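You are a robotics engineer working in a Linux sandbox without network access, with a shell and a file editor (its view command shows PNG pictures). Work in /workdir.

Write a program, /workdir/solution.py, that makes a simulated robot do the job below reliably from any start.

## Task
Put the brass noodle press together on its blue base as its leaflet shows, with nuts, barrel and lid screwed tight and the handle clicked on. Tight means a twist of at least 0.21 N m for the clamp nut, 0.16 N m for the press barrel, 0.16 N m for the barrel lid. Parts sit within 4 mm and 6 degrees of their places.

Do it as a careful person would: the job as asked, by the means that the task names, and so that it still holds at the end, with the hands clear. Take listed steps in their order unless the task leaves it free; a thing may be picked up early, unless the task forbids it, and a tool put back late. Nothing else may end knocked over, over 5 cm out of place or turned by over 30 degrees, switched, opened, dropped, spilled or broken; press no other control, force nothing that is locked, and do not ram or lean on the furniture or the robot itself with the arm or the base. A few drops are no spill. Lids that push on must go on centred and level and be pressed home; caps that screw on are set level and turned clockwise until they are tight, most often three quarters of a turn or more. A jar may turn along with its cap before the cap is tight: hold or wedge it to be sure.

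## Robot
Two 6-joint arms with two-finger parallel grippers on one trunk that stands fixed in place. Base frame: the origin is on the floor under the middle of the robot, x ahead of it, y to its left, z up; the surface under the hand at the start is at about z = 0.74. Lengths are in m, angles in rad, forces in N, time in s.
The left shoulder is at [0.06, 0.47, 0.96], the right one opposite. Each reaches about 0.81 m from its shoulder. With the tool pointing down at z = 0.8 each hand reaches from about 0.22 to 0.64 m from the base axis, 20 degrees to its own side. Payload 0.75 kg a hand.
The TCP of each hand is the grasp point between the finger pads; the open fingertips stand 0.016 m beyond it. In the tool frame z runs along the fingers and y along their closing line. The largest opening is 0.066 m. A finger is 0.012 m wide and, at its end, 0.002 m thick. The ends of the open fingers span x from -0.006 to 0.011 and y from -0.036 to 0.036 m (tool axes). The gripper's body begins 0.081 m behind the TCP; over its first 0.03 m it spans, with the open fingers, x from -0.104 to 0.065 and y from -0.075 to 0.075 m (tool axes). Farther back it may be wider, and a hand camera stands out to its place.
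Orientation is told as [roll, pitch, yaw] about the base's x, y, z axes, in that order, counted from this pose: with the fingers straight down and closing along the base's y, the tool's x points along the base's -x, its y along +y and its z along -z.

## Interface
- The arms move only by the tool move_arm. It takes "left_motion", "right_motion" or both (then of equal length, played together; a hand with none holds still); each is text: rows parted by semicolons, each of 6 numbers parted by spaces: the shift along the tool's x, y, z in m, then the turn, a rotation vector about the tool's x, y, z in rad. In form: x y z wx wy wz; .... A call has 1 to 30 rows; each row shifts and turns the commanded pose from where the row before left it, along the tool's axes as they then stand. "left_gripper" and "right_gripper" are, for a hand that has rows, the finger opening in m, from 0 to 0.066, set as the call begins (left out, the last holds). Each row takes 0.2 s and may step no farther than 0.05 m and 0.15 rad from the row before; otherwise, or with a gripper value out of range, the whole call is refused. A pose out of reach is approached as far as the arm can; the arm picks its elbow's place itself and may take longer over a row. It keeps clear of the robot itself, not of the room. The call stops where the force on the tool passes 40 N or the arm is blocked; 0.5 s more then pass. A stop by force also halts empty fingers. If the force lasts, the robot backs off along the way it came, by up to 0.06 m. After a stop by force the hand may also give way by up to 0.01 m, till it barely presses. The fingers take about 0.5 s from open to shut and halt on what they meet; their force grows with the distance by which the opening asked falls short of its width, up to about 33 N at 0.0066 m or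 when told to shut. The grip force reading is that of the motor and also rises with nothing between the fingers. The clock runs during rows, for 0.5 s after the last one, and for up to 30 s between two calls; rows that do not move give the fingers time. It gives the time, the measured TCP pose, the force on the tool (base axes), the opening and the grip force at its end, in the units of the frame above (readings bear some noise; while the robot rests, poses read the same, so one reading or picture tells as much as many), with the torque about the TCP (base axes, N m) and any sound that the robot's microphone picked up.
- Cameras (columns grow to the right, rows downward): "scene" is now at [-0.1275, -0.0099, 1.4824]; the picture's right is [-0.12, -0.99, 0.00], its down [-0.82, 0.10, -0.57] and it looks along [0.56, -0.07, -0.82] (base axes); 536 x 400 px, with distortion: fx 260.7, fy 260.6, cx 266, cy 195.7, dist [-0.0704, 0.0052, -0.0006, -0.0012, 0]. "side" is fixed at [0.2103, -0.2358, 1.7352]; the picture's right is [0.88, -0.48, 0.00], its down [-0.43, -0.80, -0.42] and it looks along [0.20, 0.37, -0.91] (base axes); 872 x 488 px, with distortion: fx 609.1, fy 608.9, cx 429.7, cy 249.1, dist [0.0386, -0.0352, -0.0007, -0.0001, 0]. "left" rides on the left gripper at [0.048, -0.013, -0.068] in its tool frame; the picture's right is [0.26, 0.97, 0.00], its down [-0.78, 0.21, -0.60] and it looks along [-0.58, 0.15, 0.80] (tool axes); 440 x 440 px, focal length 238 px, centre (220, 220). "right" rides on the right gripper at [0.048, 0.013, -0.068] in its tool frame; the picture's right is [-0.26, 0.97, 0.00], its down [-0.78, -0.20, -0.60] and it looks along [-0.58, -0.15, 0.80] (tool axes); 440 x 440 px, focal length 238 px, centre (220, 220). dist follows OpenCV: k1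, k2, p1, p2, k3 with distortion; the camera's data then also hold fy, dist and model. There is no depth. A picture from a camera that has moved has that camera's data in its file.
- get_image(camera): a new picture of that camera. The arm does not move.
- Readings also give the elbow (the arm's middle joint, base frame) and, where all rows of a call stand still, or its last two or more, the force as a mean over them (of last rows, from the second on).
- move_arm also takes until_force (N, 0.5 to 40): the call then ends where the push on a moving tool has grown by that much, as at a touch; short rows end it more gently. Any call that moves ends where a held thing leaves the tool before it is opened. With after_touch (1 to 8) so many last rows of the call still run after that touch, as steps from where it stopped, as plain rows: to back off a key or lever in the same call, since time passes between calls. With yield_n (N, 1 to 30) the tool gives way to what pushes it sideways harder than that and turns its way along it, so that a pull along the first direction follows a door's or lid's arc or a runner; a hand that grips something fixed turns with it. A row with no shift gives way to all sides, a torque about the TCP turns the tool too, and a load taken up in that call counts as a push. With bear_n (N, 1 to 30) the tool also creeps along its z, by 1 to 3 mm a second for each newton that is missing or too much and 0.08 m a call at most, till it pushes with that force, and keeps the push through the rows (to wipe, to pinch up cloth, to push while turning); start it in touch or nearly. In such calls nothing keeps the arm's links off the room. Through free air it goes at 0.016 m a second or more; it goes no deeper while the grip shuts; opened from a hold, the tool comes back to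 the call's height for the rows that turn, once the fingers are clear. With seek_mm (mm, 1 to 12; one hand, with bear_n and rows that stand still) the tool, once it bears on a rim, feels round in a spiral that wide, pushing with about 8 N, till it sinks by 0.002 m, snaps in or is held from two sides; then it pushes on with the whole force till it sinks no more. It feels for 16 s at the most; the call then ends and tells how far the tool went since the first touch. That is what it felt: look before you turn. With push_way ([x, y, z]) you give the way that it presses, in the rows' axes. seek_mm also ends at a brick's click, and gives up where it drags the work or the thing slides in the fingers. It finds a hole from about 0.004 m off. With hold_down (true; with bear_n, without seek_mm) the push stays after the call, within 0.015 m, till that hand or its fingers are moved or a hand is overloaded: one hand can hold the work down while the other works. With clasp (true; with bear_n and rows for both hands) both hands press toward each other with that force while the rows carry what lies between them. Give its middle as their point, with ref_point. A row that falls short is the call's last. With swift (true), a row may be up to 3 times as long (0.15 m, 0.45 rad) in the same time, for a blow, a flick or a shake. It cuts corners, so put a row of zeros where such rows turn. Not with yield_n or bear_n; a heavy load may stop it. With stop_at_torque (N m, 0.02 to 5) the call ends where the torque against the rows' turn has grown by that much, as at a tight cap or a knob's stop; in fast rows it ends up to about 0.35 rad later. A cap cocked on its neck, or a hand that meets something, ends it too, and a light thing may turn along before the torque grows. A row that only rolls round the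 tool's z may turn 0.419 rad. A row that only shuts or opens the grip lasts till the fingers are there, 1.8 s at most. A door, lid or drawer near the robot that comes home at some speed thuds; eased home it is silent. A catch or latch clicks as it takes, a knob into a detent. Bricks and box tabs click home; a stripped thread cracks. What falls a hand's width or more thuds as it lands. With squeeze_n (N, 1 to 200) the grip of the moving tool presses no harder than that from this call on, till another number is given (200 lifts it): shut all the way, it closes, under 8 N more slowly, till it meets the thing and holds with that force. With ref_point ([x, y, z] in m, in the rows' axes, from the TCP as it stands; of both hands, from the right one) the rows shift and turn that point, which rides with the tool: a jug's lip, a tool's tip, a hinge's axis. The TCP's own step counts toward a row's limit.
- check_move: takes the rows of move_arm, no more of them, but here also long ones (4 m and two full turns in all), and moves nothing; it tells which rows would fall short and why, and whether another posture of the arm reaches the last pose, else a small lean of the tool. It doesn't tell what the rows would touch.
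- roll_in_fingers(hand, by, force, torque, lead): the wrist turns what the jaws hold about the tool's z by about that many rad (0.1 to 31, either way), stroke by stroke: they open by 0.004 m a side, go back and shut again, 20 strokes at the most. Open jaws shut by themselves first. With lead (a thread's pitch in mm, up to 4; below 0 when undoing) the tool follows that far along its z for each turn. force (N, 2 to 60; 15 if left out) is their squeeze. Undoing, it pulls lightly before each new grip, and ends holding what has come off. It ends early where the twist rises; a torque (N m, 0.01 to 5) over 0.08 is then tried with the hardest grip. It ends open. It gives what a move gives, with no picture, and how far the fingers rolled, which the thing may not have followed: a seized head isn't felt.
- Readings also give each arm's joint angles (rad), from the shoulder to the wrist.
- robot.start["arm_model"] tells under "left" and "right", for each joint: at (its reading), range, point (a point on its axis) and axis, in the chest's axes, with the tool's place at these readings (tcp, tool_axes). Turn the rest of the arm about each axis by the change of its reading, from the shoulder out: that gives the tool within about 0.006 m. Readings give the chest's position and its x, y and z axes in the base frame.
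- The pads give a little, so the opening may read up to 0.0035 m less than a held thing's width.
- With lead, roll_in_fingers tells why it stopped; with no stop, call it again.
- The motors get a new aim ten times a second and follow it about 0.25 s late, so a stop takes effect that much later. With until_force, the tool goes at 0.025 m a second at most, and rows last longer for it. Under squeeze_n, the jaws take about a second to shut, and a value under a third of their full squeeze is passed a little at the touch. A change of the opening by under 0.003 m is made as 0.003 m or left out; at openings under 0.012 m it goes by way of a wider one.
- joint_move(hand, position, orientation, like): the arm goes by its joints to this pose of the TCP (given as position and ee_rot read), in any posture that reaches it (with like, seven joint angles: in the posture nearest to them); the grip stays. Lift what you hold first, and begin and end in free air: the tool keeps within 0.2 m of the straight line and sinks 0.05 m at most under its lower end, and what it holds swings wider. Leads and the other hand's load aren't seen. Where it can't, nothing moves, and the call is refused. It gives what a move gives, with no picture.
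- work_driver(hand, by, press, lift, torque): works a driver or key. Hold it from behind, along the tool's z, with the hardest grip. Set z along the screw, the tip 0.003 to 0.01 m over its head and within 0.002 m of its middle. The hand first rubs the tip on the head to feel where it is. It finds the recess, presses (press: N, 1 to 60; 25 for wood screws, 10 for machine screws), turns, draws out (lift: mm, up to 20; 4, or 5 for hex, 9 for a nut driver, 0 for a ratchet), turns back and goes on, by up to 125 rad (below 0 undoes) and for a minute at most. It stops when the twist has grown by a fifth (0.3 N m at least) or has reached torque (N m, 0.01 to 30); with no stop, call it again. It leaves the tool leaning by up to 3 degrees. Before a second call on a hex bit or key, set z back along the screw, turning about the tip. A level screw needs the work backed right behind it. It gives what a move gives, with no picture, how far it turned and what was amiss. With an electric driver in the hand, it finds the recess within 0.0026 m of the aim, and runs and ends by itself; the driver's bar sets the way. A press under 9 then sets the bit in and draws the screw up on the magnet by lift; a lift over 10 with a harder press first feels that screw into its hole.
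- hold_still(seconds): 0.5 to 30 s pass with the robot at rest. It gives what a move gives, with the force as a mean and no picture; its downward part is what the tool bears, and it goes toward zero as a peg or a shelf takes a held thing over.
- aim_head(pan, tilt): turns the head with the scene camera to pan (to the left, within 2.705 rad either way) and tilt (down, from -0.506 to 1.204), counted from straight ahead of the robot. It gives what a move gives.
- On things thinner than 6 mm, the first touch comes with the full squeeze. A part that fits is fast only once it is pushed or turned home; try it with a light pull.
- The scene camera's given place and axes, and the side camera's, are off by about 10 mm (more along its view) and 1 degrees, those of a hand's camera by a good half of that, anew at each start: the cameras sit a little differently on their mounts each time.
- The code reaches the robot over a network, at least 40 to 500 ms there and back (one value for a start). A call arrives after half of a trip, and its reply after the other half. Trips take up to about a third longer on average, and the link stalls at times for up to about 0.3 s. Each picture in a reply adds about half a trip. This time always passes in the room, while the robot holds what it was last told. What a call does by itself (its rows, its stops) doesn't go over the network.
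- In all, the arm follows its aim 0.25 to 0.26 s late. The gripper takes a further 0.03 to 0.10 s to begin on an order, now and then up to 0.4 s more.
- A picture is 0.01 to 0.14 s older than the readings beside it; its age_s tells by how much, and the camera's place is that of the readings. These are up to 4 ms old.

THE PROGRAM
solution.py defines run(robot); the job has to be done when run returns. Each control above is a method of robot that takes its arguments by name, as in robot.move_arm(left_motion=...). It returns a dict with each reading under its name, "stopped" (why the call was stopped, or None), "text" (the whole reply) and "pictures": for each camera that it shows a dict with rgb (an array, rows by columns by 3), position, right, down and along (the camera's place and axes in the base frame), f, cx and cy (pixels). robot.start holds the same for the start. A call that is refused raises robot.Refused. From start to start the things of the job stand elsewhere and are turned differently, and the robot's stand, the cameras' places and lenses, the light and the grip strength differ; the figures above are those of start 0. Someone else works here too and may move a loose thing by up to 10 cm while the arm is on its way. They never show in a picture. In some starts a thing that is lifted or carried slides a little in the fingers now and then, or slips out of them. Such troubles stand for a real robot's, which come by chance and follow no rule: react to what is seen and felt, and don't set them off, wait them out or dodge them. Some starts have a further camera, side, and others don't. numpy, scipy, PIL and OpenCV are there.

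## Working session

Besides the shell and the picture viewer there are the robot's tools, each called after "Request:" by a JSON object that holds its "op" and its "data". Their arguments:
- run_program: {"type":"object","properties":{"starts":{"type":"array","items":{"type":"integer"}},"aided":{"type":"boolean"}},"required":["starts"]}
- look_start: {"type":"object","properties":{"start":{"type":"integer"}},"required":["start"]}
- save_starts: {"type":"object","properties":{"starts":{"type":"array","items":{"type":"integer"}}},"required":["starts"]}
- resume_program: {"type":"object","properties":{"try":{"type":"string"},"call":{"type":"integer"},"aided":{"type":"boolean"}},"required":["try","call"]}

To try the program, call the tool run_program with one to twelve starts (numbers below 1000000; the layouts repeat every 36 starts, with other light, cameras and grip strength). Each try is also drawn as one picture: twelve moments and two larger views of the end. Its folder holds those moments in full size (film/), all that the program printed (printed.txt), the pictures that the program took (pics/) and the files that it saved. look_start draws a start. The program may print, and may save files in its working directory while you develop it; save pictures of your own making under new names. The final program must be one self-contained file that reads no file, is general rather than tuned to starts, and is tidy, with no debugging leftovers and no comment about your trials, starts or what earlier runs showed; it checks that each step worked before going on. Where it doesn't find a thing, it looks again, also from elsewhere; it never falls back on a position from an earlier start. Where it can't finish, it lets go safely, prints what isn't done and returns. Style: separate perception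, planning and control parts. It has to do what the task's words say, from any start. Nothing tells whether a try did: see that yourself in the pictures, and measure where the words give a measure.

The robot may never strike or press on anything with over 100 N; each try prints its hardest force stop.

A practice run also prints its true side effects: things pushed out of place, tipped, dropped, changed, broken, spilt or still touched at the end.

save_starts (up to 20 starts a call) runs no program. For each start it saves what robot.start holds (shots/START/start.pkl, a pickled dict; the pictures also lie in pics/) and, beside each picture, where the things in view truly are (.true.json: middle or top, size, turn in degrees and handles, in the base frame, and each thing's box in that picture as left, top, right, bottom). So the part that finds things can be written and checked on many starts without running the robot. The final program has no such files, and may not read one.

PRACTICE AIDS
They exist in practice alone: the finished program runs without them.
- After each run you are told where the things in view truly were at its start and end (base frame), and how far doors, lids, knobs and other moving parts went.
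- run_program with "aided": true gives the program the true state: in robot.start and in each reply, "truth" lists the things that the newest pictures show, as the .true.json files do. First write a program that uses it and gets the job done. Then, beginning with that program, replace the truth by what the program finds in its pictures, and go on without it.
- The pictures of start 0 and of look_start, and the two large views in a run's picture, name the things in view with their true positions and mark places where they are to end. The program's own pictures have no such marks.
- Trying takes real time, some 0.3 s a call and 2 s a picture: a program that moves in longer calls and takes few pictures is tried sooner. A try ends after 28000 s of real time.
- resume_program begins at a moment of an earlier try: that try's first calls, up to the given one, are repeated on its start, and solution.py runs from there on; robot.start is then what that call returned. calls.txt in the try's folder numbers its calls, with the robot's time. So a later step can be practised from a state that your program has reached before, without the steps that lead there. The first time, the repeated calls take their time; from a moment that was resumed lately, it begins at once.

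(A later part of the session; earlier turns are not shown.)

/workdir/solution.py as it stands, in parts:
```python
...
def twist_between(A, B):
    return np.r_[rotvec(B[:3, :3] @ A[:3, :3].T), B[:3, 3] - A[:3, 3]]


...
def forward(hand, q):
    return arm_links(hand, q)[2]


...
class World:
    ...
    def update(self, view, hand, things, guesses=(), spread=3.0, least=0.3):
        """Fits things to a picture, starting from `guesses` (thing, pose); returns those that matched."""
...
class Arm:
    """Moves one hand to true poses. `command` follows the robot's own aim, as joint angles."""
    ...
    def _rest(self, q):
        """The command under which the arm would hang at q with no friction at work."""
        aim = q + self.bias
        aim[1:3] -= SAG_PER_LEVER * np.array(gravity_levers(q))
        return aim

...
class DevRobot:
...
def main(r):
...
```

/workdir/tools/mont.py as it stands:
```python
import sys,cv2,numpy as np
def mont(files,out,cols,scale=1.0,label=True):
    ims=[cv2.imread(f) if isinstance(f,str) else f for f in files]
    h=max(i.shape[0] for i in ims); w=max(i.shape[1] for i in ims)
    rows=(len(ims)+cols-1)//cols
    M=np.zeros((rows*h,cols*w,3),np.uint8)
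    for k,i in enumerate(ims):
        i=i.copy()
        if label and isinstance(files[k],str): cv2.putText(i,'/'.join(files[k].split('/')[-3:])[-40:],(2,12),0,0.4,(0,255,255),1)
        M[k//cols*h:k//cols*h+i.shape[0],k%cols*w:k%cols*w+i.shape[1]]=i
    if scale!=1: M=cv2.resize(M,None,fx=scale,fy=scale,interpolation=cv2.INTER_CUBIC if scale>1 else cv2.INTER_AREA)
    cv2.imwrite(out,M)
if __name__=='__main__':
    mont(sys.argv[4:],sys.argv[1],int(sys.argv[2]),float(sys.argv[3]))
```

Request:
{"op": "run_program", "data": {"starts": [16,20,27], "aided": true}}

```text
start 16: the program ran to its end; ended at 739 s after 415 calls; force stops 0; side effects: none; picture: runs/014_start16/film.png
truly, at the start (base frame, m): press base middle [0.429, -0.028, 0.794], turned -89.0 degrees; enamel dish middle [0.44, 0.196, 0.755], turned 177.0 degrees; press bridge middle [0.256, 0.218, 0.748], turned 80.0 degrees; pierced die middle [0.389, -0.309, 0.748], turned 113.0 degrees; plunger middle [0.454, -0.233, 0.803], turned 97.0 degrees; clamp nut middle [0.316, 0.009, 0.747], turned -30.0 degrees; clamp nut middle [0.226, -0.252, 0.747], turned -72.0 degrees; press barrel middle [0.306, -0.076, 0.767], turned 88.0 degrees; barrel lid middle [0.561, -0.235, 0.749], turned 109.0 degrees; cross handle middle [0.295, -0.227, 0.754], turned -107.0 degrees; pot stand middle [0.435, -0.48, 0.811], turned -90.0 degrees; flame spreader middle [0.275, -0.415, 0.754], turned -90.0 degrees; filler cap middle [0.275, -0.5, 0.748], turned 90.0 degrees; press leaflet middle [0.631, 0.044, 0.873], turned -93.0 degrees; wick knob middle [0.275, -0.575, 0.749], turned 90.0 degrees
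truly, at the end (base frame, m): press base middle [0.429, -0.028, 0.794], turned -89.0 degrees; enamel dish middle [0.428, -0.027, 0.772], turned -139.0 degrees; press bridge middle [0.429, -0.027, 0.833], turned -90.0 degrees; pierced die middle [0.429, -0.027, 0.843], turned -148.0 degrees; plunger middle [0.428, -0.027, 0.914], turned 79.0 degrees; clamp nut middle [0.316, 0.009, 0.747], turned -30.0 degrees; clamp nut middle [0.226, -0.252, 0.747], turned -72.0 degrees; press barrel middle [0.429, -0.027, 0.884], turned 170.0 degrees; barrel lid middle [0.429, -0.027, 0.93], turned -20.0 degrees; cross handle middle [0.428, -0.027, 0.979], turned 92.0 degrees; press leaflet middle [0.631, 0.044, 0.873], turned -93.0 degrees
andle right cost 1.1 tilt 22 call 383
look 55 r [-0.4  0.  -0. ] [0.1 1.6 0.1] bas 0.60 nut 0.71 han 0.62
look 56 r [ 0.1 -0.   0. ] [0.2 0.1 0.7] bas 0.51 nut 0.69 han 0.69 held [ 0.7 -1.1  0. ] [-0.3 -0.3  0.2]
  st 393 picked t 706.3 [ 196.7 -137.    26.9] lean [ 0.8 -0.5] w 0.0269 F [-1.1, -0.6, -6.2] M [0.07, -0.12, -0.08] lag [-1. -8. -8.  2.  2. -5.]
   lean in hand [-0.5 -0.8]
look 57 r [ 0.  -0.   0.1] [-0.7 -0.9 -0.3] bas 0.74 dis 0.40 bri 0.76 nut 0.79 lid 0.65 han 0.76 held [0.2 0.3 0.2] [ 0.  -0.2  0.3]
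look 58 r [-0.  -0.1 -0.1] [-0.6 -0.5  0.1] bas 0.79 dis 0.39 bri 0.78 nut 0.77 lid 0.60 han 0.77 held [0.1 0.1 0.1] [ 0.  -0.1  0.1]
  st 401 hover t 722.8 [  0.1  -0.4 239.1] lean [ 0.3 -0.1] w 0.0269 F [0.3, -0.1, -4.5] M [0.07, -0.05, 0.07] lag [-2. -8. -8.  0. -2.  2.]
  st 402 lowered to 13 t 725.4 [  0.3  -0.3 230.7] lean [ 0.2 -0.1] w 0.0269 F [6.4, 7.1, 2.8] M [-0.05, 0.16, -0.08] lag [ -0.   5.   5.   3.  -0. -12.]
  true handle [  0.   2. 245.] 90.0 1 [0.97, 1.0]
  true plunger [ -1.   0. 174.] 78.0 1 [0.851, 0.978]
  st 404 lowered to 14 t 726.8 [  2.1  -1.6 229.2] lean [-0.8 -0.2] w 0.0269 F [1.7, 3.9, 2.5] M [-0.02, 0.12, -0.09] lag [ -4.  13.   9.  -1.  -5. -10.]
  st 405 lowered to 12 t 728.0 [  2.2  -2.5 226.7] lean [-1.  -0.2] w 0.0269 F [-0.9, 1.2, 4.4] M [0.22, 0.02, -0.08] lag [ -7.  19.  13. -12.  -3.  -8.]
  st 406 lowered to 10 t 729.2 [  2.2  -2.1 225.7] lean [-1.2 -0.5] w 0.0269 F [3.7, 6.1, 11.6] M [0.15, 0.27, -0.06] lag [ -8.  25.  25. -21.  -4.  -8.]
   [407] heard: snap
  st 407 lowered to 9 t 730.4 [  1.9  -3.1 224.9] lean [-1.3 -0.6] w 0.0269 F [-1.9, 1.2, 12.2] M [0.32, 0.38, -0.06] lag [-11.  33.  29. -30.  -2.  -8.]
  st 408 lowered to 8 t 731.7 [  2.3  -2.2 224.6] lean [-1.8 -1.6] w 0.027 F [0.4, 5.7, 19.1] M [0.2, 0.52, 0.01] lag [-16.  45.  34. -29.   9.  -9.]
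  st 409 lowered to 8 t 732.9 [  2.3  -2.4 224.5] lean [-1.9 -1.7] w 0.027 F [4.6, 9.5, 22.8] M [0.48, 0.38, -0.02] lag [-17.  54.  41. -38.  14.  -9.]
  true handle [  1.  -1. 239.] 91.0 1 [0.964, 0.995]
  true plunger [ -0.  -1. 174.] 78.0 1 [0.851, 0.977]
  st 412 released t 736.3 [  9.2  -4.9 253.9] lean [-20.7   1.6] w 0.0459 F [2.3, 3.1, 2.2] M [-0.11, 0.03, -0.01] lag [ -1.   0.   5.  -4. -10.   0.]
look 59 r [ 0.2 -0.2  0.1] [-0.5 -0.8  0.7] bas 0.77 dis 0.39 bri 0.77 nut 0.79 lid 0.45 han 0.80
   seen at [ -1.   -2.3 223.8] [-0.5 -0.6]
  true handle [ -1.  -1. 239.] 92.0 0 [0.965, 0.993]
  true plunger [ -1.  -1. 174.] 79.0 0 [0.851, 0.977]

start 20: the program crashed; ended at 578 s after 330 calls; force stops 0; side effects: tambi plunger is still touched; tambi lid is still touched; picture: runs/014_start20/film.png
truly, at the start (base frame, m): press base middle [0.43, 0.032, 0.794], turned 74.0 degrees; enamel dish middle [0.496, 0.259, 0.755], turned 73.0 degrees; press bridge middle [0.292, 0.197, 0.748], turned -91.0 degrees; pierced die middle [0.307, -0.221, 0.748], turned -99.0 degrees; plunger middle [0.525, -0.224, 0.803], turned 23.0 degrees; clamp nut middle [0.217, 0.312, 0.747], turned 95.0 degrees; clamp nut middle [0.249, 0.039, 0.747], turned -169.0 degrees; press barrel middle [0.423, -0.161, 0.787], turned -83.0 degrees; barrel lid middle [0.428, -0.253, 0.749], turned -116.0 degrees; cross handle middle [0.26, -0.056, 0.754], turned 132.0 degrees; pot stand middle [0.435, -0.43, 0.811], turned -90.0 degrees; flame spreader middle [0.275, -0.365, 0.754], turned -90.0 degrees; press leaflet middle [0.71, 0.093, 0.873], turned -97.0 degrees; filler cap middle [0.275, -0.45, 0.748], turned 90.0 degrees
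truly, at the end (base frame, m): press base middle [0.43, 0.032, 0.794], turned 74.0 degrees; enamel dish middle [0.43, 0.032, 0.772], turned 41.0 degrees; press bridge middle [0.43, 0.032, 0.834], turned 74.0 degrees; pierced die middle [0.43, 0.032, 0.843], turned 57.0 degrees; plunger middle [0.433, 0.031, 0.915], turned 93.0 degrees; clamp nut middle [0.217, 0.312, 0.747], turned 95.0 degrees; clamp nut middle [0.249, 0.039, 0.747], turned -169.0 degrees; press barrel middle [0.432, 0.032, 0.885], turned 15.0 degrees; barrel lid middle [0.434, 0.031, 0.932], turned 27.0 degrees; cross handle middle [0.26, -0.056, 0.754], turned 132.0 degrees; press leaflet middle [0.71, 0.093, 0.873], turned -97.0 degrees
97 stroke 110.0
  st 296 rep 1 55 t 512.3 [ -1.    1.6 183.2] lean [0.5 0.8] w 0.0551 F [3.2, 4.6, 0.5] M [0.29, 0.06, 0.08] lag [ -1.   8.  -1. -17.   4.   6.]
  st 297 rep 1 110 t 515.7 [ -0.8   1.7 182.9] lean [ 0.3 -0.9] w 0.0551 F [-4.6, -13.5, -0.7] M [-0.04, -0.12, 0.21] lag [  7.  22.  -9. -17.  14.  21.]
  true lid [ -0.3   1.  193. ] -133.0 0 [0.923, 0.942]
look 45 r [ 0.  -0.  -0.1] [ 0.3 -0.  -0.1] bas 0.47 bri 0.61 plu 0.59 bar 0.62 lid 0.64
seen [-0.0006  0.0001  0.1835] tilt 37.44718039125223 stroke 110.0
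  st 307 rep 2 55 t 531.9 [ -0.5   1.  182.2] lean [0.6 0.6] w 0.0554 F [4.7, 5.4, 4.6] M [0.38, 0.2, 0.11] lag [  1.   1.  13. -23.  -7.  10.]
  st 308 rep 2 110 t 534.9 [ -0.6   0.4 182.1] lean [ 0.  -0.6] w 0.0554 F [-4.8, -13.3, 0.6] M [0.54, -0.08, 0.19] lag [ 6. 11.  9. -9.  0.  6.]
  true lid [ -0.3   1.  192. ] 116.0 0 [0.923, 0.942]
look 46 r [ 0. -0. -0.] [-0.1  0.2  0.2] bas 0.51 bri 0.66 plu 0.57 bar 0.61 lid 0.65
seen [-0.0007  0.0002  0.1829] tilt 37.533412632216844 stroke 110.0
  st 318 rep 3 55 t 551.9 [ -0.4   0.  182.3] lean [0.6 0.9] w 0.0545 F [3.4, 5.9, 3.3] M [0.1, 0.31, 0.06] lag [  1.   2.  10. -18.  -2.  13.]
  st 319 rep 3 110 t 554.4 [ -0.6   1.  181.4] lean [ 0.3 -0.8] w 0.0538 F [-8.1, -16.4, -0.2] M [0.44, -0.13, 0.15] lag [  7.  10.  12. -15.  -1.  17.]
  true lid [ -0.3   1.  192. ] 9.0 0 [0.922, 0.941]
look 47 r [ 0. -0.  0.] [-0.  -0.4  0.4] bas 0.56 bri 0.64 plu 0.58 bar 0.67 lid 0.65
seen [-0.0007  0.0003  0.1824] tilt 37.51302939925185 stroke 110.0
Traceback (most recent call last):
  File "solution.py", line 1326, in run
    try: main(r)
         ~~~~^^^
  File "solution.py", line 1337, in main
    x.screw(a, t, g, local, stroke, 14)
    ~~~~~~~^^^^^^^^^^^^^^^^^^^^^^^^^^^^
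  File "solution.py", line 1300, in screw
    x.travel(a, a.model.joints_to_reach(raised(st.tool, .012)), g.opening); a.move(st.tool, step=.005); a.settle(st.tool, 1.0 * MM, PINCH, 2); x.clasp(a, t, g)
                                                                                                                                               ~~~~~~~^^^^^^^^^
  File "solution.py", line 1133, in clasp
    raise Trouble("the %s is not between the fingers" % thing.name)
<run_path>.Trouble: the lid is not between the fingers

start 27: the program crashed; ended at 429 s after 233 calls; force stops 0; side effects: none; picture: runs/014_start27/film.png
truly, at the start (base frame, m): press base middle [0.365, -0.045, 0.794], turned -80.0 degrees; enamel dish middle [0.512, 0.176, 0.755], turned 107.0 degrees; press bridge middle [0.296, 0.194, 0.748], turned -59.0 degrees; pierced die middle [0.357, -0.228, 0.748], turned -113.0 degrees; plunger middle [0.544, -0.288, 0.803], turned -180.0 degrees; clamp nut middle [0.428, -0.346, 0.747], turned 78.0 degrees; clamp nut middle [0.404, 0.214, 0.747], turned 15.0 degrees; press barrel middle [0.512, -0.067, 0.767], turned -96.0 degrees; barrel lid middle [0.46, -0.233, 0.749], turned 57.0 degrees; cross handle middle [0.234, -0.281, 0.754], turned 63.0 degrees; pot stand middle [0.435, -0.48, 0.811], turned -90.0 degrees; flame spreader middle [0.275, -0.415, 0.754], turned -90.0 degrees
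truly, at the end (base frame, m): press base middle [0.365, -0.045, 0.794], turned -80.0 degrees; enamel dish middle [0.365, -0.045, 0.772], turned 51.0 degrees; press bridge middle [0.365, -0.044, 0.833], turned 100.0 degrees; pierced die middle [0.365, -0.044, 0.843], turned -70.0 degrees; plunger middle [0.365, -0.044, 0.914], turned -139.0 degrees; clamp nut middle [0.428, -0.346, 0.747], turned 78.0 degrees; clamp nut middle [0.404, 0.214, 0.747], turned 15.0 degrees; press barrel middle [0.365, -0.044, 0.885], turned 65.0 degrees; barrel lid middle [0.545, -0.259, 0.75], turned 59.0 degrees; cross handle middle [0.234, -0.281, 0.754], turned 63.0 degrees; flame spreader middle [0.275, -0.415, 0.754], turned -90.0 degrees; pot stand middle [0.435, -0.48, 0.811], turned -90.0 degrees; press leaflet middle [0.713, -0.012, 0.873], turned -87.0 degrees; filler cap middle [0.275, -0.5, 0.748], turned 90.0 degrees; wick knob middle [0.275, -0.575, 0.749], turned 90.0 degrees
20.5] lean [-0.2 -0.5] w 0.0106 F [1.2, 1.4, -7.4] M [-0.03, -0.11, -0.03] lag [-0. -9. -8.  2.  2. -0.]
   lean in hand [-0.5  0.1]
look 36 r [ 0.2  0.1 -0.3] [ 0.6 -0.   0.1] bas 0.73 dis 0.72 bri 0.64 plu 0.56 bar 0.70 lid 0.71 held [ 0.1 -0.1  0. ] [-0.1 -0.  -0.1]
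look 37 r [ 0.  0. -0.] [-0.2  0.2  0. ] bas 0.76 dis 0.76 bri 0.68 plu 0.56 bar 0.71 lid 0.68 held [ 0.  -0.1  0. ] [-0.1  0.  -0.1]
  st 214 hover t 391.4 [  0.3  -0.3 192.3] lean [-0.1 -0. ] w 0.0106 F [-6.0, -8.9, -7.5] M [0.02, -0.11, -0.04] lag [-0.  4. -8.  2.  2.  0.]
  st 215 lowered to 71 t 393.5 [ -0.2  -0.2 177.4] lean [-0.4  0.4] w 0.0106 F [10.0, 15.1, 2.2] M [-0.13, 0.0, -0.05] lag [ -1. -21.  18.  -0. -10.  -1.]
  st 217 lowered to 0 t 402.2 [ -1.6   1.3 110.8] lean [0.  0.1] w 0.0106 F [4.5, 7.8, 6.9] M [-0.19, 0.2, 0.01] lag [ -0.  -2.  26.  -1. -12.  -5.]
  st 218 lowered to 0 t 403.2 [ -1.8   1.4 110.9] lean [ 0.1 -0. ] w 0.0106 F [5.6, 9.0, 5.2] M [-0.1, 0.08, -0.05] lag [ 0. -3. 25. -1. -5. -7.]
  st 220 released t 405.5 [ -4.8   4.8 231.1] lean [-5.2  4. ] w 0.0336 F [-3.0, -4.3, -2.3] M [0.04, -0.08, -0.07] lag [-0. -1. 10.  1. -6. -7.]
look 38 r [0.1 0.  0. ] [ 0.6 -0.4  0.1] bas 0.77 dis 0.73 bri 0.67 plu 0.54 bar 0.69 lid 0.65
   seen at [ -0.4  -0.5 110.8] [-0.1  0.8]
  true plunger [ -1.    0.2 174. ] -139.0 0 [0.851, 0.977]
== lid right cost 0.3 tilt 0 call 224
look 39 r [0.  0.1 0. ] [ 0.2  0.1 -0.3] bas 0.58 lid 0.68
Traceback (most recent call last):
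  File "solution.py", line 1326, in run
    try: main(r)
         ~~~~^^^
  File "solution.py", line 1336, in main
    a, t, g, tool, rise, local, stroke = x.bring('lid'); x.lower(a, tool, rise + .003, rise - .02); x.lower(a, tool, rise - .02, .016); x.lower(a, tool, .016, .006, 3); x.truth('lid')
                                         ~~~~~~~^^^^^^^
  File "solution.py", line 1277, in bring
    s.pick(a, t, g, st.tool); s.state(a, 'picked'); print('   lean in hand', (t.pose()[:2, 2] / DEG).round(1))
    ~~~~~~^^^^^^^^^^^^^^^^^^
  File "solution.py", line 1125, in pick
    self.clasp(arm, thing, grasp)
    ~~~~~~~~~~^^^^^^^^^^^^^^^^^^^
  File "solution.py", line 1133, in clasp
    raise Trouble("the %s is not between the fingers" % thing.name)
<run_path>.Trouble: the lid is not between the fingers
```

```bash
cd /workdir; sed -n 60,72p v/ps.txt
```

```text
USER       PID %CPU %MEM    VSZ   RSS TTY      STAT START   TIME COMMAND

USER       PID %CPU %MEM    VSZ   RSS TTY      STAT START   TIME COMMAND
```

```bash
cd /workdir; grep -v '^look\|^mount' runs/014_start16/printed.txt | sed 's/ lag .*//; s/ F \[[^]]*\]//' | cut -c1-130 | sed -n '1,10p;28,200p' | awk '/== handle/{exit}1'; grep 'held' runs/014_start16/printed.txt | head -14 | sed 's/.*held/held/'
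```

```text
== dish left cost 0.1 tilt 0 call 16
MOVED dish
  st 27 picked t 62.7 [-274.6  -50.6   27.7] lean [ 0.  -0.2] w 0.0013 M [-0.01, -0.06, -0.03]
   lean in hand [-0.2 -0.1]
  st 41 hover t 84.4 [-0.2  0.1 23.1] lean [ 0.1 -0. ] w 0.0013 M [-0.08, 0.03, -0.06]
  st 42 lowered to 0 t 86.0 [-0.4  0.2 17.5] lean [-0.3 -0.4] w 0.0013 M [0.13, -0.14, 0.1]
  st 43 lowered to 0 t 87.0 [-0.4  0.2 17.5] lean [-0.3 -0.4] w 0.0013 M [-0.11, -0.19, 0.06]
  st 45 released t 89.2 [-42.7 -29.9  42.1] lean [ 0.8 -0.7] w 0.0222 M [0.09, 0.0, 0.01]
   seen at [ 0.6 -0.2 14.8] [ 1.5 -0.5]
  true dish [-1. -1. 32.] -139.0 0 [0.757, 0.787]
   seen at [-0.2 -0.4 95. ] [0.6 0.3]
  true die [ -0.  -1. 103.] -149.0 0 [0.835, 0.851]
== stand right 5.135562925726454 33.00028953777206 [-0.0095  0.      0.0568]
  st 118 picked t 204.5 [  96.  -128.    52.3] lean [-56.9   3. ] w 0.0442 M [0.17, -0.16, -0.03]
  true barrel [  49.8 -126.9   73. ] 129.0 1 [0.765, 0.862]
  st 123 lowered to 0 t 215.3 [  51.2 -126.9   -0.1] lean [0.8 0.7] w 0.0442 M [-0.09, 0.17, 0.15]
  true barrel [  50.8 -125.9   48. ] 129.0 0 [0.74, 0.835]
== barrel right cost 1.3 tilt 15 call 128
  st 137 picked t 237.5 [  54.5 -127.4   24.1] lean [0.3 0.3] w 0.0442 M [0.07, -0.02, 0.08]
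   lean in hand [ 0.3 -0.3]
  st 151 hover t 256.1 [  0.3   1.1 113.4] lean [-0.1 -0. ] w 0.0442 M [-0.03, 0.06, -0.08]
  st 152 lowered to 8 t 258.1 [ -0.1   1.  103.2] lean [ 0.2 -0.1] w 0.0442 M [-0.2, 0.22, -0.02]
  st 153 lowered to 4 t 259.6 [  0.3   0.5 101.5] lean [ 0.  -0.3] w 0.0442 M [-0.25, 0.19, 0.06]
  true barrel [  1.  -1. 148.] 170.0 0 [0.841, 0.936]
  st 155 rep 0 47 t 262.4 [  0.5  -0.5 101.2] lean [-0.2 -0.3] w 0.0442 M [0.12, 0.13, 0.11]
  st 156 rep 0 93 t 265.1 [ -0.3  -2.2 101. ] lean [-0.1  0.2] w 0.0442 M [-0.12, -0.21, 0.21]
  st 157 rep 0 140 t 267.7 [ -2.7  -3.5 101.2] lean [0.7 0.5] w 0.0442 M [0.42, -0.09, 0.14]
  true barrel [  1.  -1. 148.] 31.0 0 [0.84, 0.935]
seen [ 0.0001 -0.001   0.0999] tilt 14.781019913902684 stroke 140.0
  st 168 rep 1 47 t 283.9 [ 0.3 -0.5 99.3] lean [-0.6 -0.1] w 0.0434 M [-0.07, 0.14, 0.12]
  st 169 rep 1 93 t 286.5 [ 0.3  0.6 99.2] lean [-0.1  0.2] w 0.0432 M [0.08, -0.01, 0.16]
  st 170 rep 1 140 t 289.1 [-0.1 -1.7 98.7] lean [0.4 0.6] w 0.043 M [0.05, -0.01, 0.19]
  true barrel [  1.  -1. 147.] -106.0 0 [0.839, 0.934]
seen [ 0.0001 -0.0018  0.0998] tilt 22.682638988925113 stroke 140.0
  st 182 rep 2 47 t 313.0 [-0.1  0.6 98.9] lean [-0.6 -0.4] w 0.0435 M [0.06, 0.16, 0.18]
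  st 183 rep 2 93 t 315.8 [ 0.1 -0.1 98.1] lean [-0.3  0.1] w 0.0434 M [0.34, 0.11, 0.09]
  st 184 rep 2 140 t 318.4 [-0.4 -0.6 98. ] lean [0.8 0.3] w 0.0432 M [0.18, -0.13, 0.17]
  true barrel [  1.  -1. 146.] 109.0 0 [0.839, 0.934]
seen [ 0.0001 -0.0009  0.0981] tilt 14.739558240286913 stroke 140.0
  st 194 rep 3 47 t 336.2 [ 0.3 -1.2 97.8] lean [-0.2 -0. ] w 0.0429 M [0.21, 0.03, 0.14]
  st 195 rep 3 93 t 338.9 [ 0.5 -1.8 97.6] lean [-0.1  0.2] w 0.0427 M [0.21, -0.16, 0.12]
  st 196 rep 3 140 t 341.5 [-0.4 -2.5 97.4] lean [0.6 0.6] w 0.0427 M [0.58, -0.15, 0.17]
  true barrel [  1.  -1. 145.] -46.0 0 [0.838, 0.933]
seen [ 0.0001 -0.0017  0.0964] tilt 23.432624404868825 stroke 140.0
  st 207 rep 4 47 t 361.5 [ 0.3  0.  96.2] lean [-0.3 -0.2] w 0.0434 M [0.13, 0.38, 0.13]
  st 208 rep 4 93 t 364.1 [ 0.4 -1.3 96.1] lean [0.1 0.1] w 0.0434 M [0.03, -0.08, 0.13]
  st 209 rep 4 140 t 366.7 [-1.  -1.6 95.7] lean [0.6 0.6] w 0.0434 M [0.25, -0.2, 0.76]
  true barrel [  1.  -0. 144.] 170.0 0 [0.837, 0.932]
seen [ 0.0006 -0.0002  0.096 ] tilt 13.90174893936324 stroke 140.0
   [220] stopped in row 6 (right hand): the torque grew by the amount asked; the commanded pose is now the measured one
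  st 220 rep 5 47 t 389.7 [-0.8 -1.6 94.1] lean [-0.3 -0.7] w 0.043 M [0.04, -0.17, -0.15]
  true barrel [  1.  -1. 144.] 171.0 0 [0.837, 0.932]
seen [ 0.0001 -0.0009  0.0972] tilt 15.44129757619331 stroke 140.0
   [229] stopped in row 7 (right hand): the torque grew by the amount asked; the commanded pose is now the measured one
  st 229 rep 6 47 t 402.6 [ 2.4 -0.8 94.4] lean [-0.3 -0.8] w 0.043 M [-0.01, -0.13, -0.22]
  true barrel [  1.  -1. 144.] 171.0 0 [0.837, 0.932]
[ 0.0001 -0.0009  0.0969]
== plunger right cost 1.0 tilt 22 call 234
  st 245 picked t 425.4 [206.   21.2  26. ] lean [0.4 0.5] w 0.0109 M [0.05, -0.09, 0.03]
   lean in hand [ 0.5 -0.4]
  st 259 hover t 444.1 [  1.5  -0.3 191.2] lean [-0.2  0.1] w 0.0109 M [-0.04, 0.1, -0.04]
  st 260 lowered to 71 t 446.2 [  1.1  -0.6 176.9] lean [-0.   0.1] w 0.0109 M [-0.06, 0.09, 0.0]
  st 262 lowered to 0 t 454.9 [  1.   -0.1 113.7] lean [ 0.4 -0.4] w 0.0109 M [0.01, -0.08, 0.03]
  st 263 lowered to 0 t 455.9 [  1.8  -1.4 111.9] lean [ 0.2 -0.1] w 0.0109 M [0.04, -0.18, 0.02]
  st 265 released t 458.2 [  2.9  -2.6 231.3] lean [-16.5  14.3] w 0.0338 M [-0.1, 0.09, -0.03]
   seen at [  0.4  -1.9 109.7] [-0.   0.6]
  true plunger [  2.  -1. 174.] 80.0 0 [0.851, 0.977]
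== lid right cost 2.1 tilt 22 call 269
  st 278 picked t 481.7 [210.3 126.2  18.8] lean [-0.1  0.8] w 0.0549 M [-0.06, -0.15, 0.06]
   lean in hand [0.8 0.2]
  st 292 hover t 499.7 [  1.7  -1.7 238.9] lean [-0.4  0.3] w 0.0549 M [0.11, -0.07, 0.1]
  st 293 lowered to 42 t 502.9 [  0.2   1.5 217.3] lean [ 0.  -0.4] w 0.0549 M [-0.13, 0.07, -0.12]
  st 294 lowered to 16 t 506.4 [ -0.3   1.1 196. ] lean [ 0.3 -0.5] w 0.0549 M [-0.14, 0.05, -0.06]
  st 295 lowered to 6 t 508.4 [  1.7   2.4 192.2] lean [ 0.1 -1.1] w 0.0547 M [-0.23, 0.52, 0.15]
  true lid [  3.    1.9 201. ] 91.0 0 [0.932, 0.951]
  st 297 rep 0 55 t 511.2 [  1.8   1.4 191.9] lean [-0.4 -0.2] w 0.0546 M [0.09, 0.0, 0.07]
  st 298 rep 0 110 t 513.8 [  0.5  -0.5 193.7] lean [0.5 0.7] w 0.0546 M [0.04, 0.04, 0.1]
  true lid [  1.  -1. 194.] -20.0 0 [0.924, 0.943]
seen [ 0.     -0.      0.1937] tilt 22.50002468043848 stroke 130.0
  st 308 rep 1 43 t 533.2 [  0.2  -2.  193.7] lean [-0.1 -1. ] w 0.0554 M [0.05, 0.08, 0.18]
  st 309 rep 1 87 t 535.9 [  0.3  -2.5 193.2] lean [ 0.1 -0.4] w 0.0552 M [-0.19, -0.3, 0.19]
  st 310 rep 1 130 t 538.5 [ -0.4  -1.3 192.6] lean [0.7 0.8] w 0.0552 M [0.52, -0.07, 0.17]
  true lid [  1.  -1. 193.] -148.0 0 [0.924, 0.943]
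seen [ 0.     -0.      0.1926] tilt 22.500021226861676 stroke 140.0
  st 319 rep 2 47 t 557.3 [  2.   -2.5 192.5] lean [-0.5 -0. ] w 0.0514 M [0.01, 0.15, 0.17]
  st 320 rep 2 93 t 560.0 [ -0.2  -5.6 192.5] lean [-0.3  0.4] w 0.0514 M [0.17, -0.07, 0.19]
  st 321 rep 2 140 t 562.6 [ -4.4  -5.3 192.4] lean [0.8 1.2] w 0.051 M [0.52, -0.16, 0.23]
  true lid [ -0.  -1. 192.] 86.0 0 [0.923, 0.942]
seen [ 0.     -0.      0.1924] tilt 30.00002962717084 stroke 140.0
  st 332 rep 3 47 t 586.0 [  1.1  -2.2 192.1] lean [-0.4 -0.4] w 0.0512 M [0.17, 0.46, 0.13]
  st 333 rep 3 93 t 589.5 [ -0.4  -2.5 192. ] lean [ 0.1 -0.4] w 0.0512 M [0.15, -0.12, 0.14]
  st 334 rep 3 140 t 592.5 [ -2.4  -2.9 191.9] lean [1.1 0.8] w 0.0512 M [0.4, -0.04, 0.16]
  true lid [ -1.   0. 192.] -47.0 0 [0.922, 0.941]
seen [ 0.     -0.      0.1919] tilt 30.00000553737205 stroke 140.0
  st 343 rep 4 47 t 612.1 [  0.6  -2.2 191.1] lean [-0.4 -0.5] w 0.0514 M [0.08, 0.23, 0.13]
  st 344 rep 4 93 t 614.8 [  0.1  -2.9 191. ] lean [-0.1  0. ] w 0.0512 M [0.13, -0.03, 0.17]
  st 345 rep 4 140 t 617.4 [ -1.   -2.4 190.3] lean [0.9 1.2] w 0.0512 M [0.46, -0.19, 0.14]
  true lid [ -1.   0. 191.] 177.0 0 [0.921, 0.94]
seen [ 0.     -0.      0.1903] tilt 22.500010295132974 stroke 130.0
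  st 354 rep 5 43 t 636.5 [  0.5  -2.2 189.7] lean [-0.5 -0.2] w 0.0512 M [-0.09, 0.19, 0.12]
  st 355 rep 5 87 t 639.1 [  0.1  -2.7 189.7] lean [0.  0.2] w 0.0512 M [0.0, -0.13, 0.17]
  st 356 rep 5 130 t 641.7 [ -0.8  -1.7 189.7] lean [0.8 1.1] w 0.0512 M [0.44, -0.17, 0.19]
  true lid [ -1.   0. 190.] 44.0 0 [0.921, 0.94]
seen [ 0.     -0.      0.1897] tilt 22.500007818754927 stroke 130.0
  st 367 rep 6 43 t 661.6 [ -0.6  -1.  189.7] lean [-0.1 -0.6] w 0.0515 M [-0.04, 0.03, 0.3]
   [368] stopped in row 6 (right hand): the torque grew by the amount asked; the commanded pose is now the measured one
  st 368 rep 6 87 t 663.5 [ -0.2  -0.9 189.4] lean [-0.3 -0.6] w 0.0518 M [-0.21, -0.05, -0.09]
  true lid [  0.   0. 190.] -20.0 0 [0.92, 0.939]
seen [ 0.     -0.      0.1894] tilt 22.499941977485552 stroke 130.0
   [378] stopped in row 8 (right hand): the torque grew by the amount asked; the commanded pose is now the measured one
  st 378 rep 7 43 t 682.8 [  1.1  -1.9 188.4] lean [-0.4 -0.7] w 0.0514 M [-0.06, -0.21, -0.19]
  true lid [ -1.   0. 190.] -20.0 0 [0.92, 0.939]
[ 0.     -0.      0.1884]
held [ 0.2 -1.2  0. ] [ 0.  -0.1  0.2]
held [ 0.2 -0.1  0. ] [-0.1 -0.   0.2]
held [ 0. -0.  0.] [ 0.  0. -0.]
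held [ 0.   0.  -0.1] [0.7 0.  0.6]
held [ 0. -0.  0.] [-0.   0.   0.1]
held [ 0. -0.  0.] [-0.  0.  0.]
held [ 0.3 -0.4  0. ] [-0.6 -0.1  0.7]
held [0.1 0.3 0. ] [ 0.  -0.   0.1]
held [0.1 0.2 0. ] [ 0.  -0.   0.1]
held [-0.  -0.7  0.1] [-0.4 -0.   0.2]
held [ 0.  -0.1 -0. ] [ 0.  -0.   0.1]
held [-0.2 -1.1  0. ] [-0.9  0.3  0.3]
held [-0. -0. -0.] [-0.  0. -0.]
held [-0. -0. -0.] [-0.  0. -0.]
```

```bash
cd /workdir; cat > tools/tail.py <<'E'
import sys,pickle
s,c,_=pickle.load(open(sys.argv[1]+'/log.pkl','rb')); h=sys.argv[2]; a=int(sys.argv[3]); b=int(sys.argv[4]) if len(sys.argv)>4 else None
for i,(n,k,r) in list(enumerate(c,1))[a-1 if a>0 else a:b]:
    print(i,n,{u:v for u,v in k.items() if 'motion' not in u},len(k.get(h+'_motion','').split(';')),*[r.get(u) for u in('time_s',h+'_position',h+'_width',h+'_grip_force',h+'_contact_force',h+'_torque','stopped')])
E
python3 tools/tail.py runs/014_start20 right -5; python3 tools/tail.py runs/014_start27 right -5; grep -n MOVED runs/014*/printed.txt; python3 tools/mont.py v/m.png 3 1 runs/014_start20/ov47.png runs/014_start27/ov39.png runs/014_start16/ov05.png
```

```text
326 move_arm {'right_gripper': 0.066} 8 568.9 [0.4404, 0.0185, 0.9533] 0.066 0.4 [11.2, 6.9, 12.2] [-0.08, -0.29, -0.1] None
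327 move_arm {} 4 570.3 [0.4373, 0.0203, 0.954] 0.066 0.9 [-4.6, -8.9, 10.3] [0.09, -0.53, -0.2] None
328 move_arm {} 1 571.1 [0.4401, 0.0209, 0.9525] 0.066 0.6 [13.0, 4.7, 21.7] [0.13, -0.62, -0.02] None
329 move_arm {} 1 571.9 [0.44, 0.0206, 0.9524] 0.066 1.6 [13.2, 4.9, 24.9] [0.32, -1.07, -0.4] None
330 move_arm {'right_gripper': 0.0} 3 577.9 [0.4248, 0.0266, 0.9571] 0.0297 32.7 [3.9, -3.3, 29.8] [0.18, -0.75, -0.25] None
229 move_arm {} 1 424.6 [0.4632, -0.2295, 0.7617] 0.0658 0.1 [-2.3, -1.6, -2.5] [0.01, -0.11, -0.05] None
230 move_arm {} 1 425.4 [0.4638, -0.229, 0.7617] 0.0658 0.1 [8.9, 3.9, -3.2] [0.01, 0.09, 0.03] None
231 move_arm {} 1 426.3 [0.4613, -0.2306, 0.7616] 0.0658 0.0 [7.7, 5.6, -3.9] [0.02, 0.07, -0.1] None
232 move_arm {} 1 427.1 [0.4641, -0.23, 0.7635] 0.0658 0.0 [-3.8, -2.5, -0.6] [0.07, -0.02, 0.06] None
233 move_arm {'right_gripper': 0.0} 3 428.7 [0.4645, -0.2295, 0.7644] 0.0 26.0 [-4.0, -2.4, -0.1] [0.05, -0.05, 0.02] None
runs/014_start16/printed.txt:10:MOVED dish
runs/014_start20/printed.txt:10:MOVED dish
```

View /workdir/v/m.png

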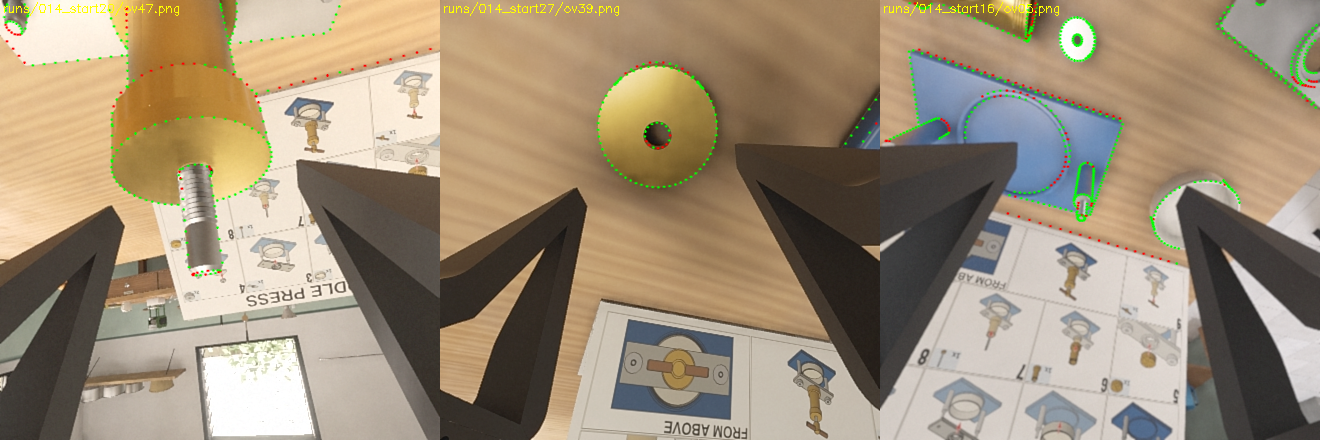

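```bash
cd /workdir; cat > tools/gain.py <<'E'
import sys,os,io,contextlib
os.chdir('/tmp'); R=[]
for n in (16,):
    src=open('/workdir/runs/014_start%d/solution.py'%n).read(); g={}; exec(compile(src,'s','exec'),g); globals().update({k:v for k,v in g.items() if k[0]!='_'})
    old=Arm.send
    def send(a,commands,grip=None,**o):
        ok=old(a,commands,grip,**o); r=a.link.reply; q=a.joints; T=forward(a.name,q)
        J=np.array([twist_between(T,forward(a.name,q+d)) for d in np.eye(6)*1e-5])/1e-5
        if ok: R.append(np.r_[a.command-a._rest(q), -J@np.r_[r[a.name+'_torque'],r[a.name+'_contact_force']]])
        return ok
    Arm.send=send
    with contextlib.redirect_stdout(io.StringIO()):
        try: main(DevRobot(None,'/workdir/runs/014_start%d'%n))
        except SystemExit as e: print(e,file=sys.stderr)
R=np.array(R); print(len(R))
for i in range(6):
    x,y=R[:,i],R[:,6+i]; k=np.polyfit(y,x,1); print(i,'gain',1/k[0],np.polyfit(x,y,1),np.corrcoef(x,y)[0,1], np.abs(y).max())
E
python3 tools/gain.py; python3 - <<'E'
import pickle
s,c,_=pickle.load(open('/workdir/runs/014_start16/log.pkl','rb')); r=c[406][2]; print([k for k in r], r.get('heard'))
E
python3 tools/mont.py v/m.png 6 0.45 $(for i in 1 2 3 4 5 6 7 8 9 10 11 12 13 14 15 17 18 19 23 24 26 30 33 35; do echo shots/$i/pics/000_scene.png; done)
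```

```text
['stopped', 'text', 'time_s', 'left_position', 'left_ee_rot', 'left_contact_force', 'left_torque', 'left_width', 'left_grip_force', 'left_joint angles', 'left_elbow', 'right_position', 'right_ee_rot', 'right_contact_force', 'right_torque', 'right_width', 'right_grip_force', 'right_joint angles', 'right_elbow', "right joints allow a turn about the tool's z of", 'chest position', 'chest axes', 'head pan, tilt', 'heard', 'truth', 'pictures'] snapTraceback (most recent call last):
  File "/workdir/tools/gain.py", line 13, in <module>
    try: main(DevRobot(None,'/workdir/runs/014_start%d'%n))
         ~~~~^^^^^^^^^^^^^^^^^^^^^^^^^^^^^^^^^^^^^^^^^^^^^^
  File "s", line 1337, in main
  File "s", line 1300, in screw
  File "s", line 1133, in clasp
Trouble: the lid is not between the fingers
```

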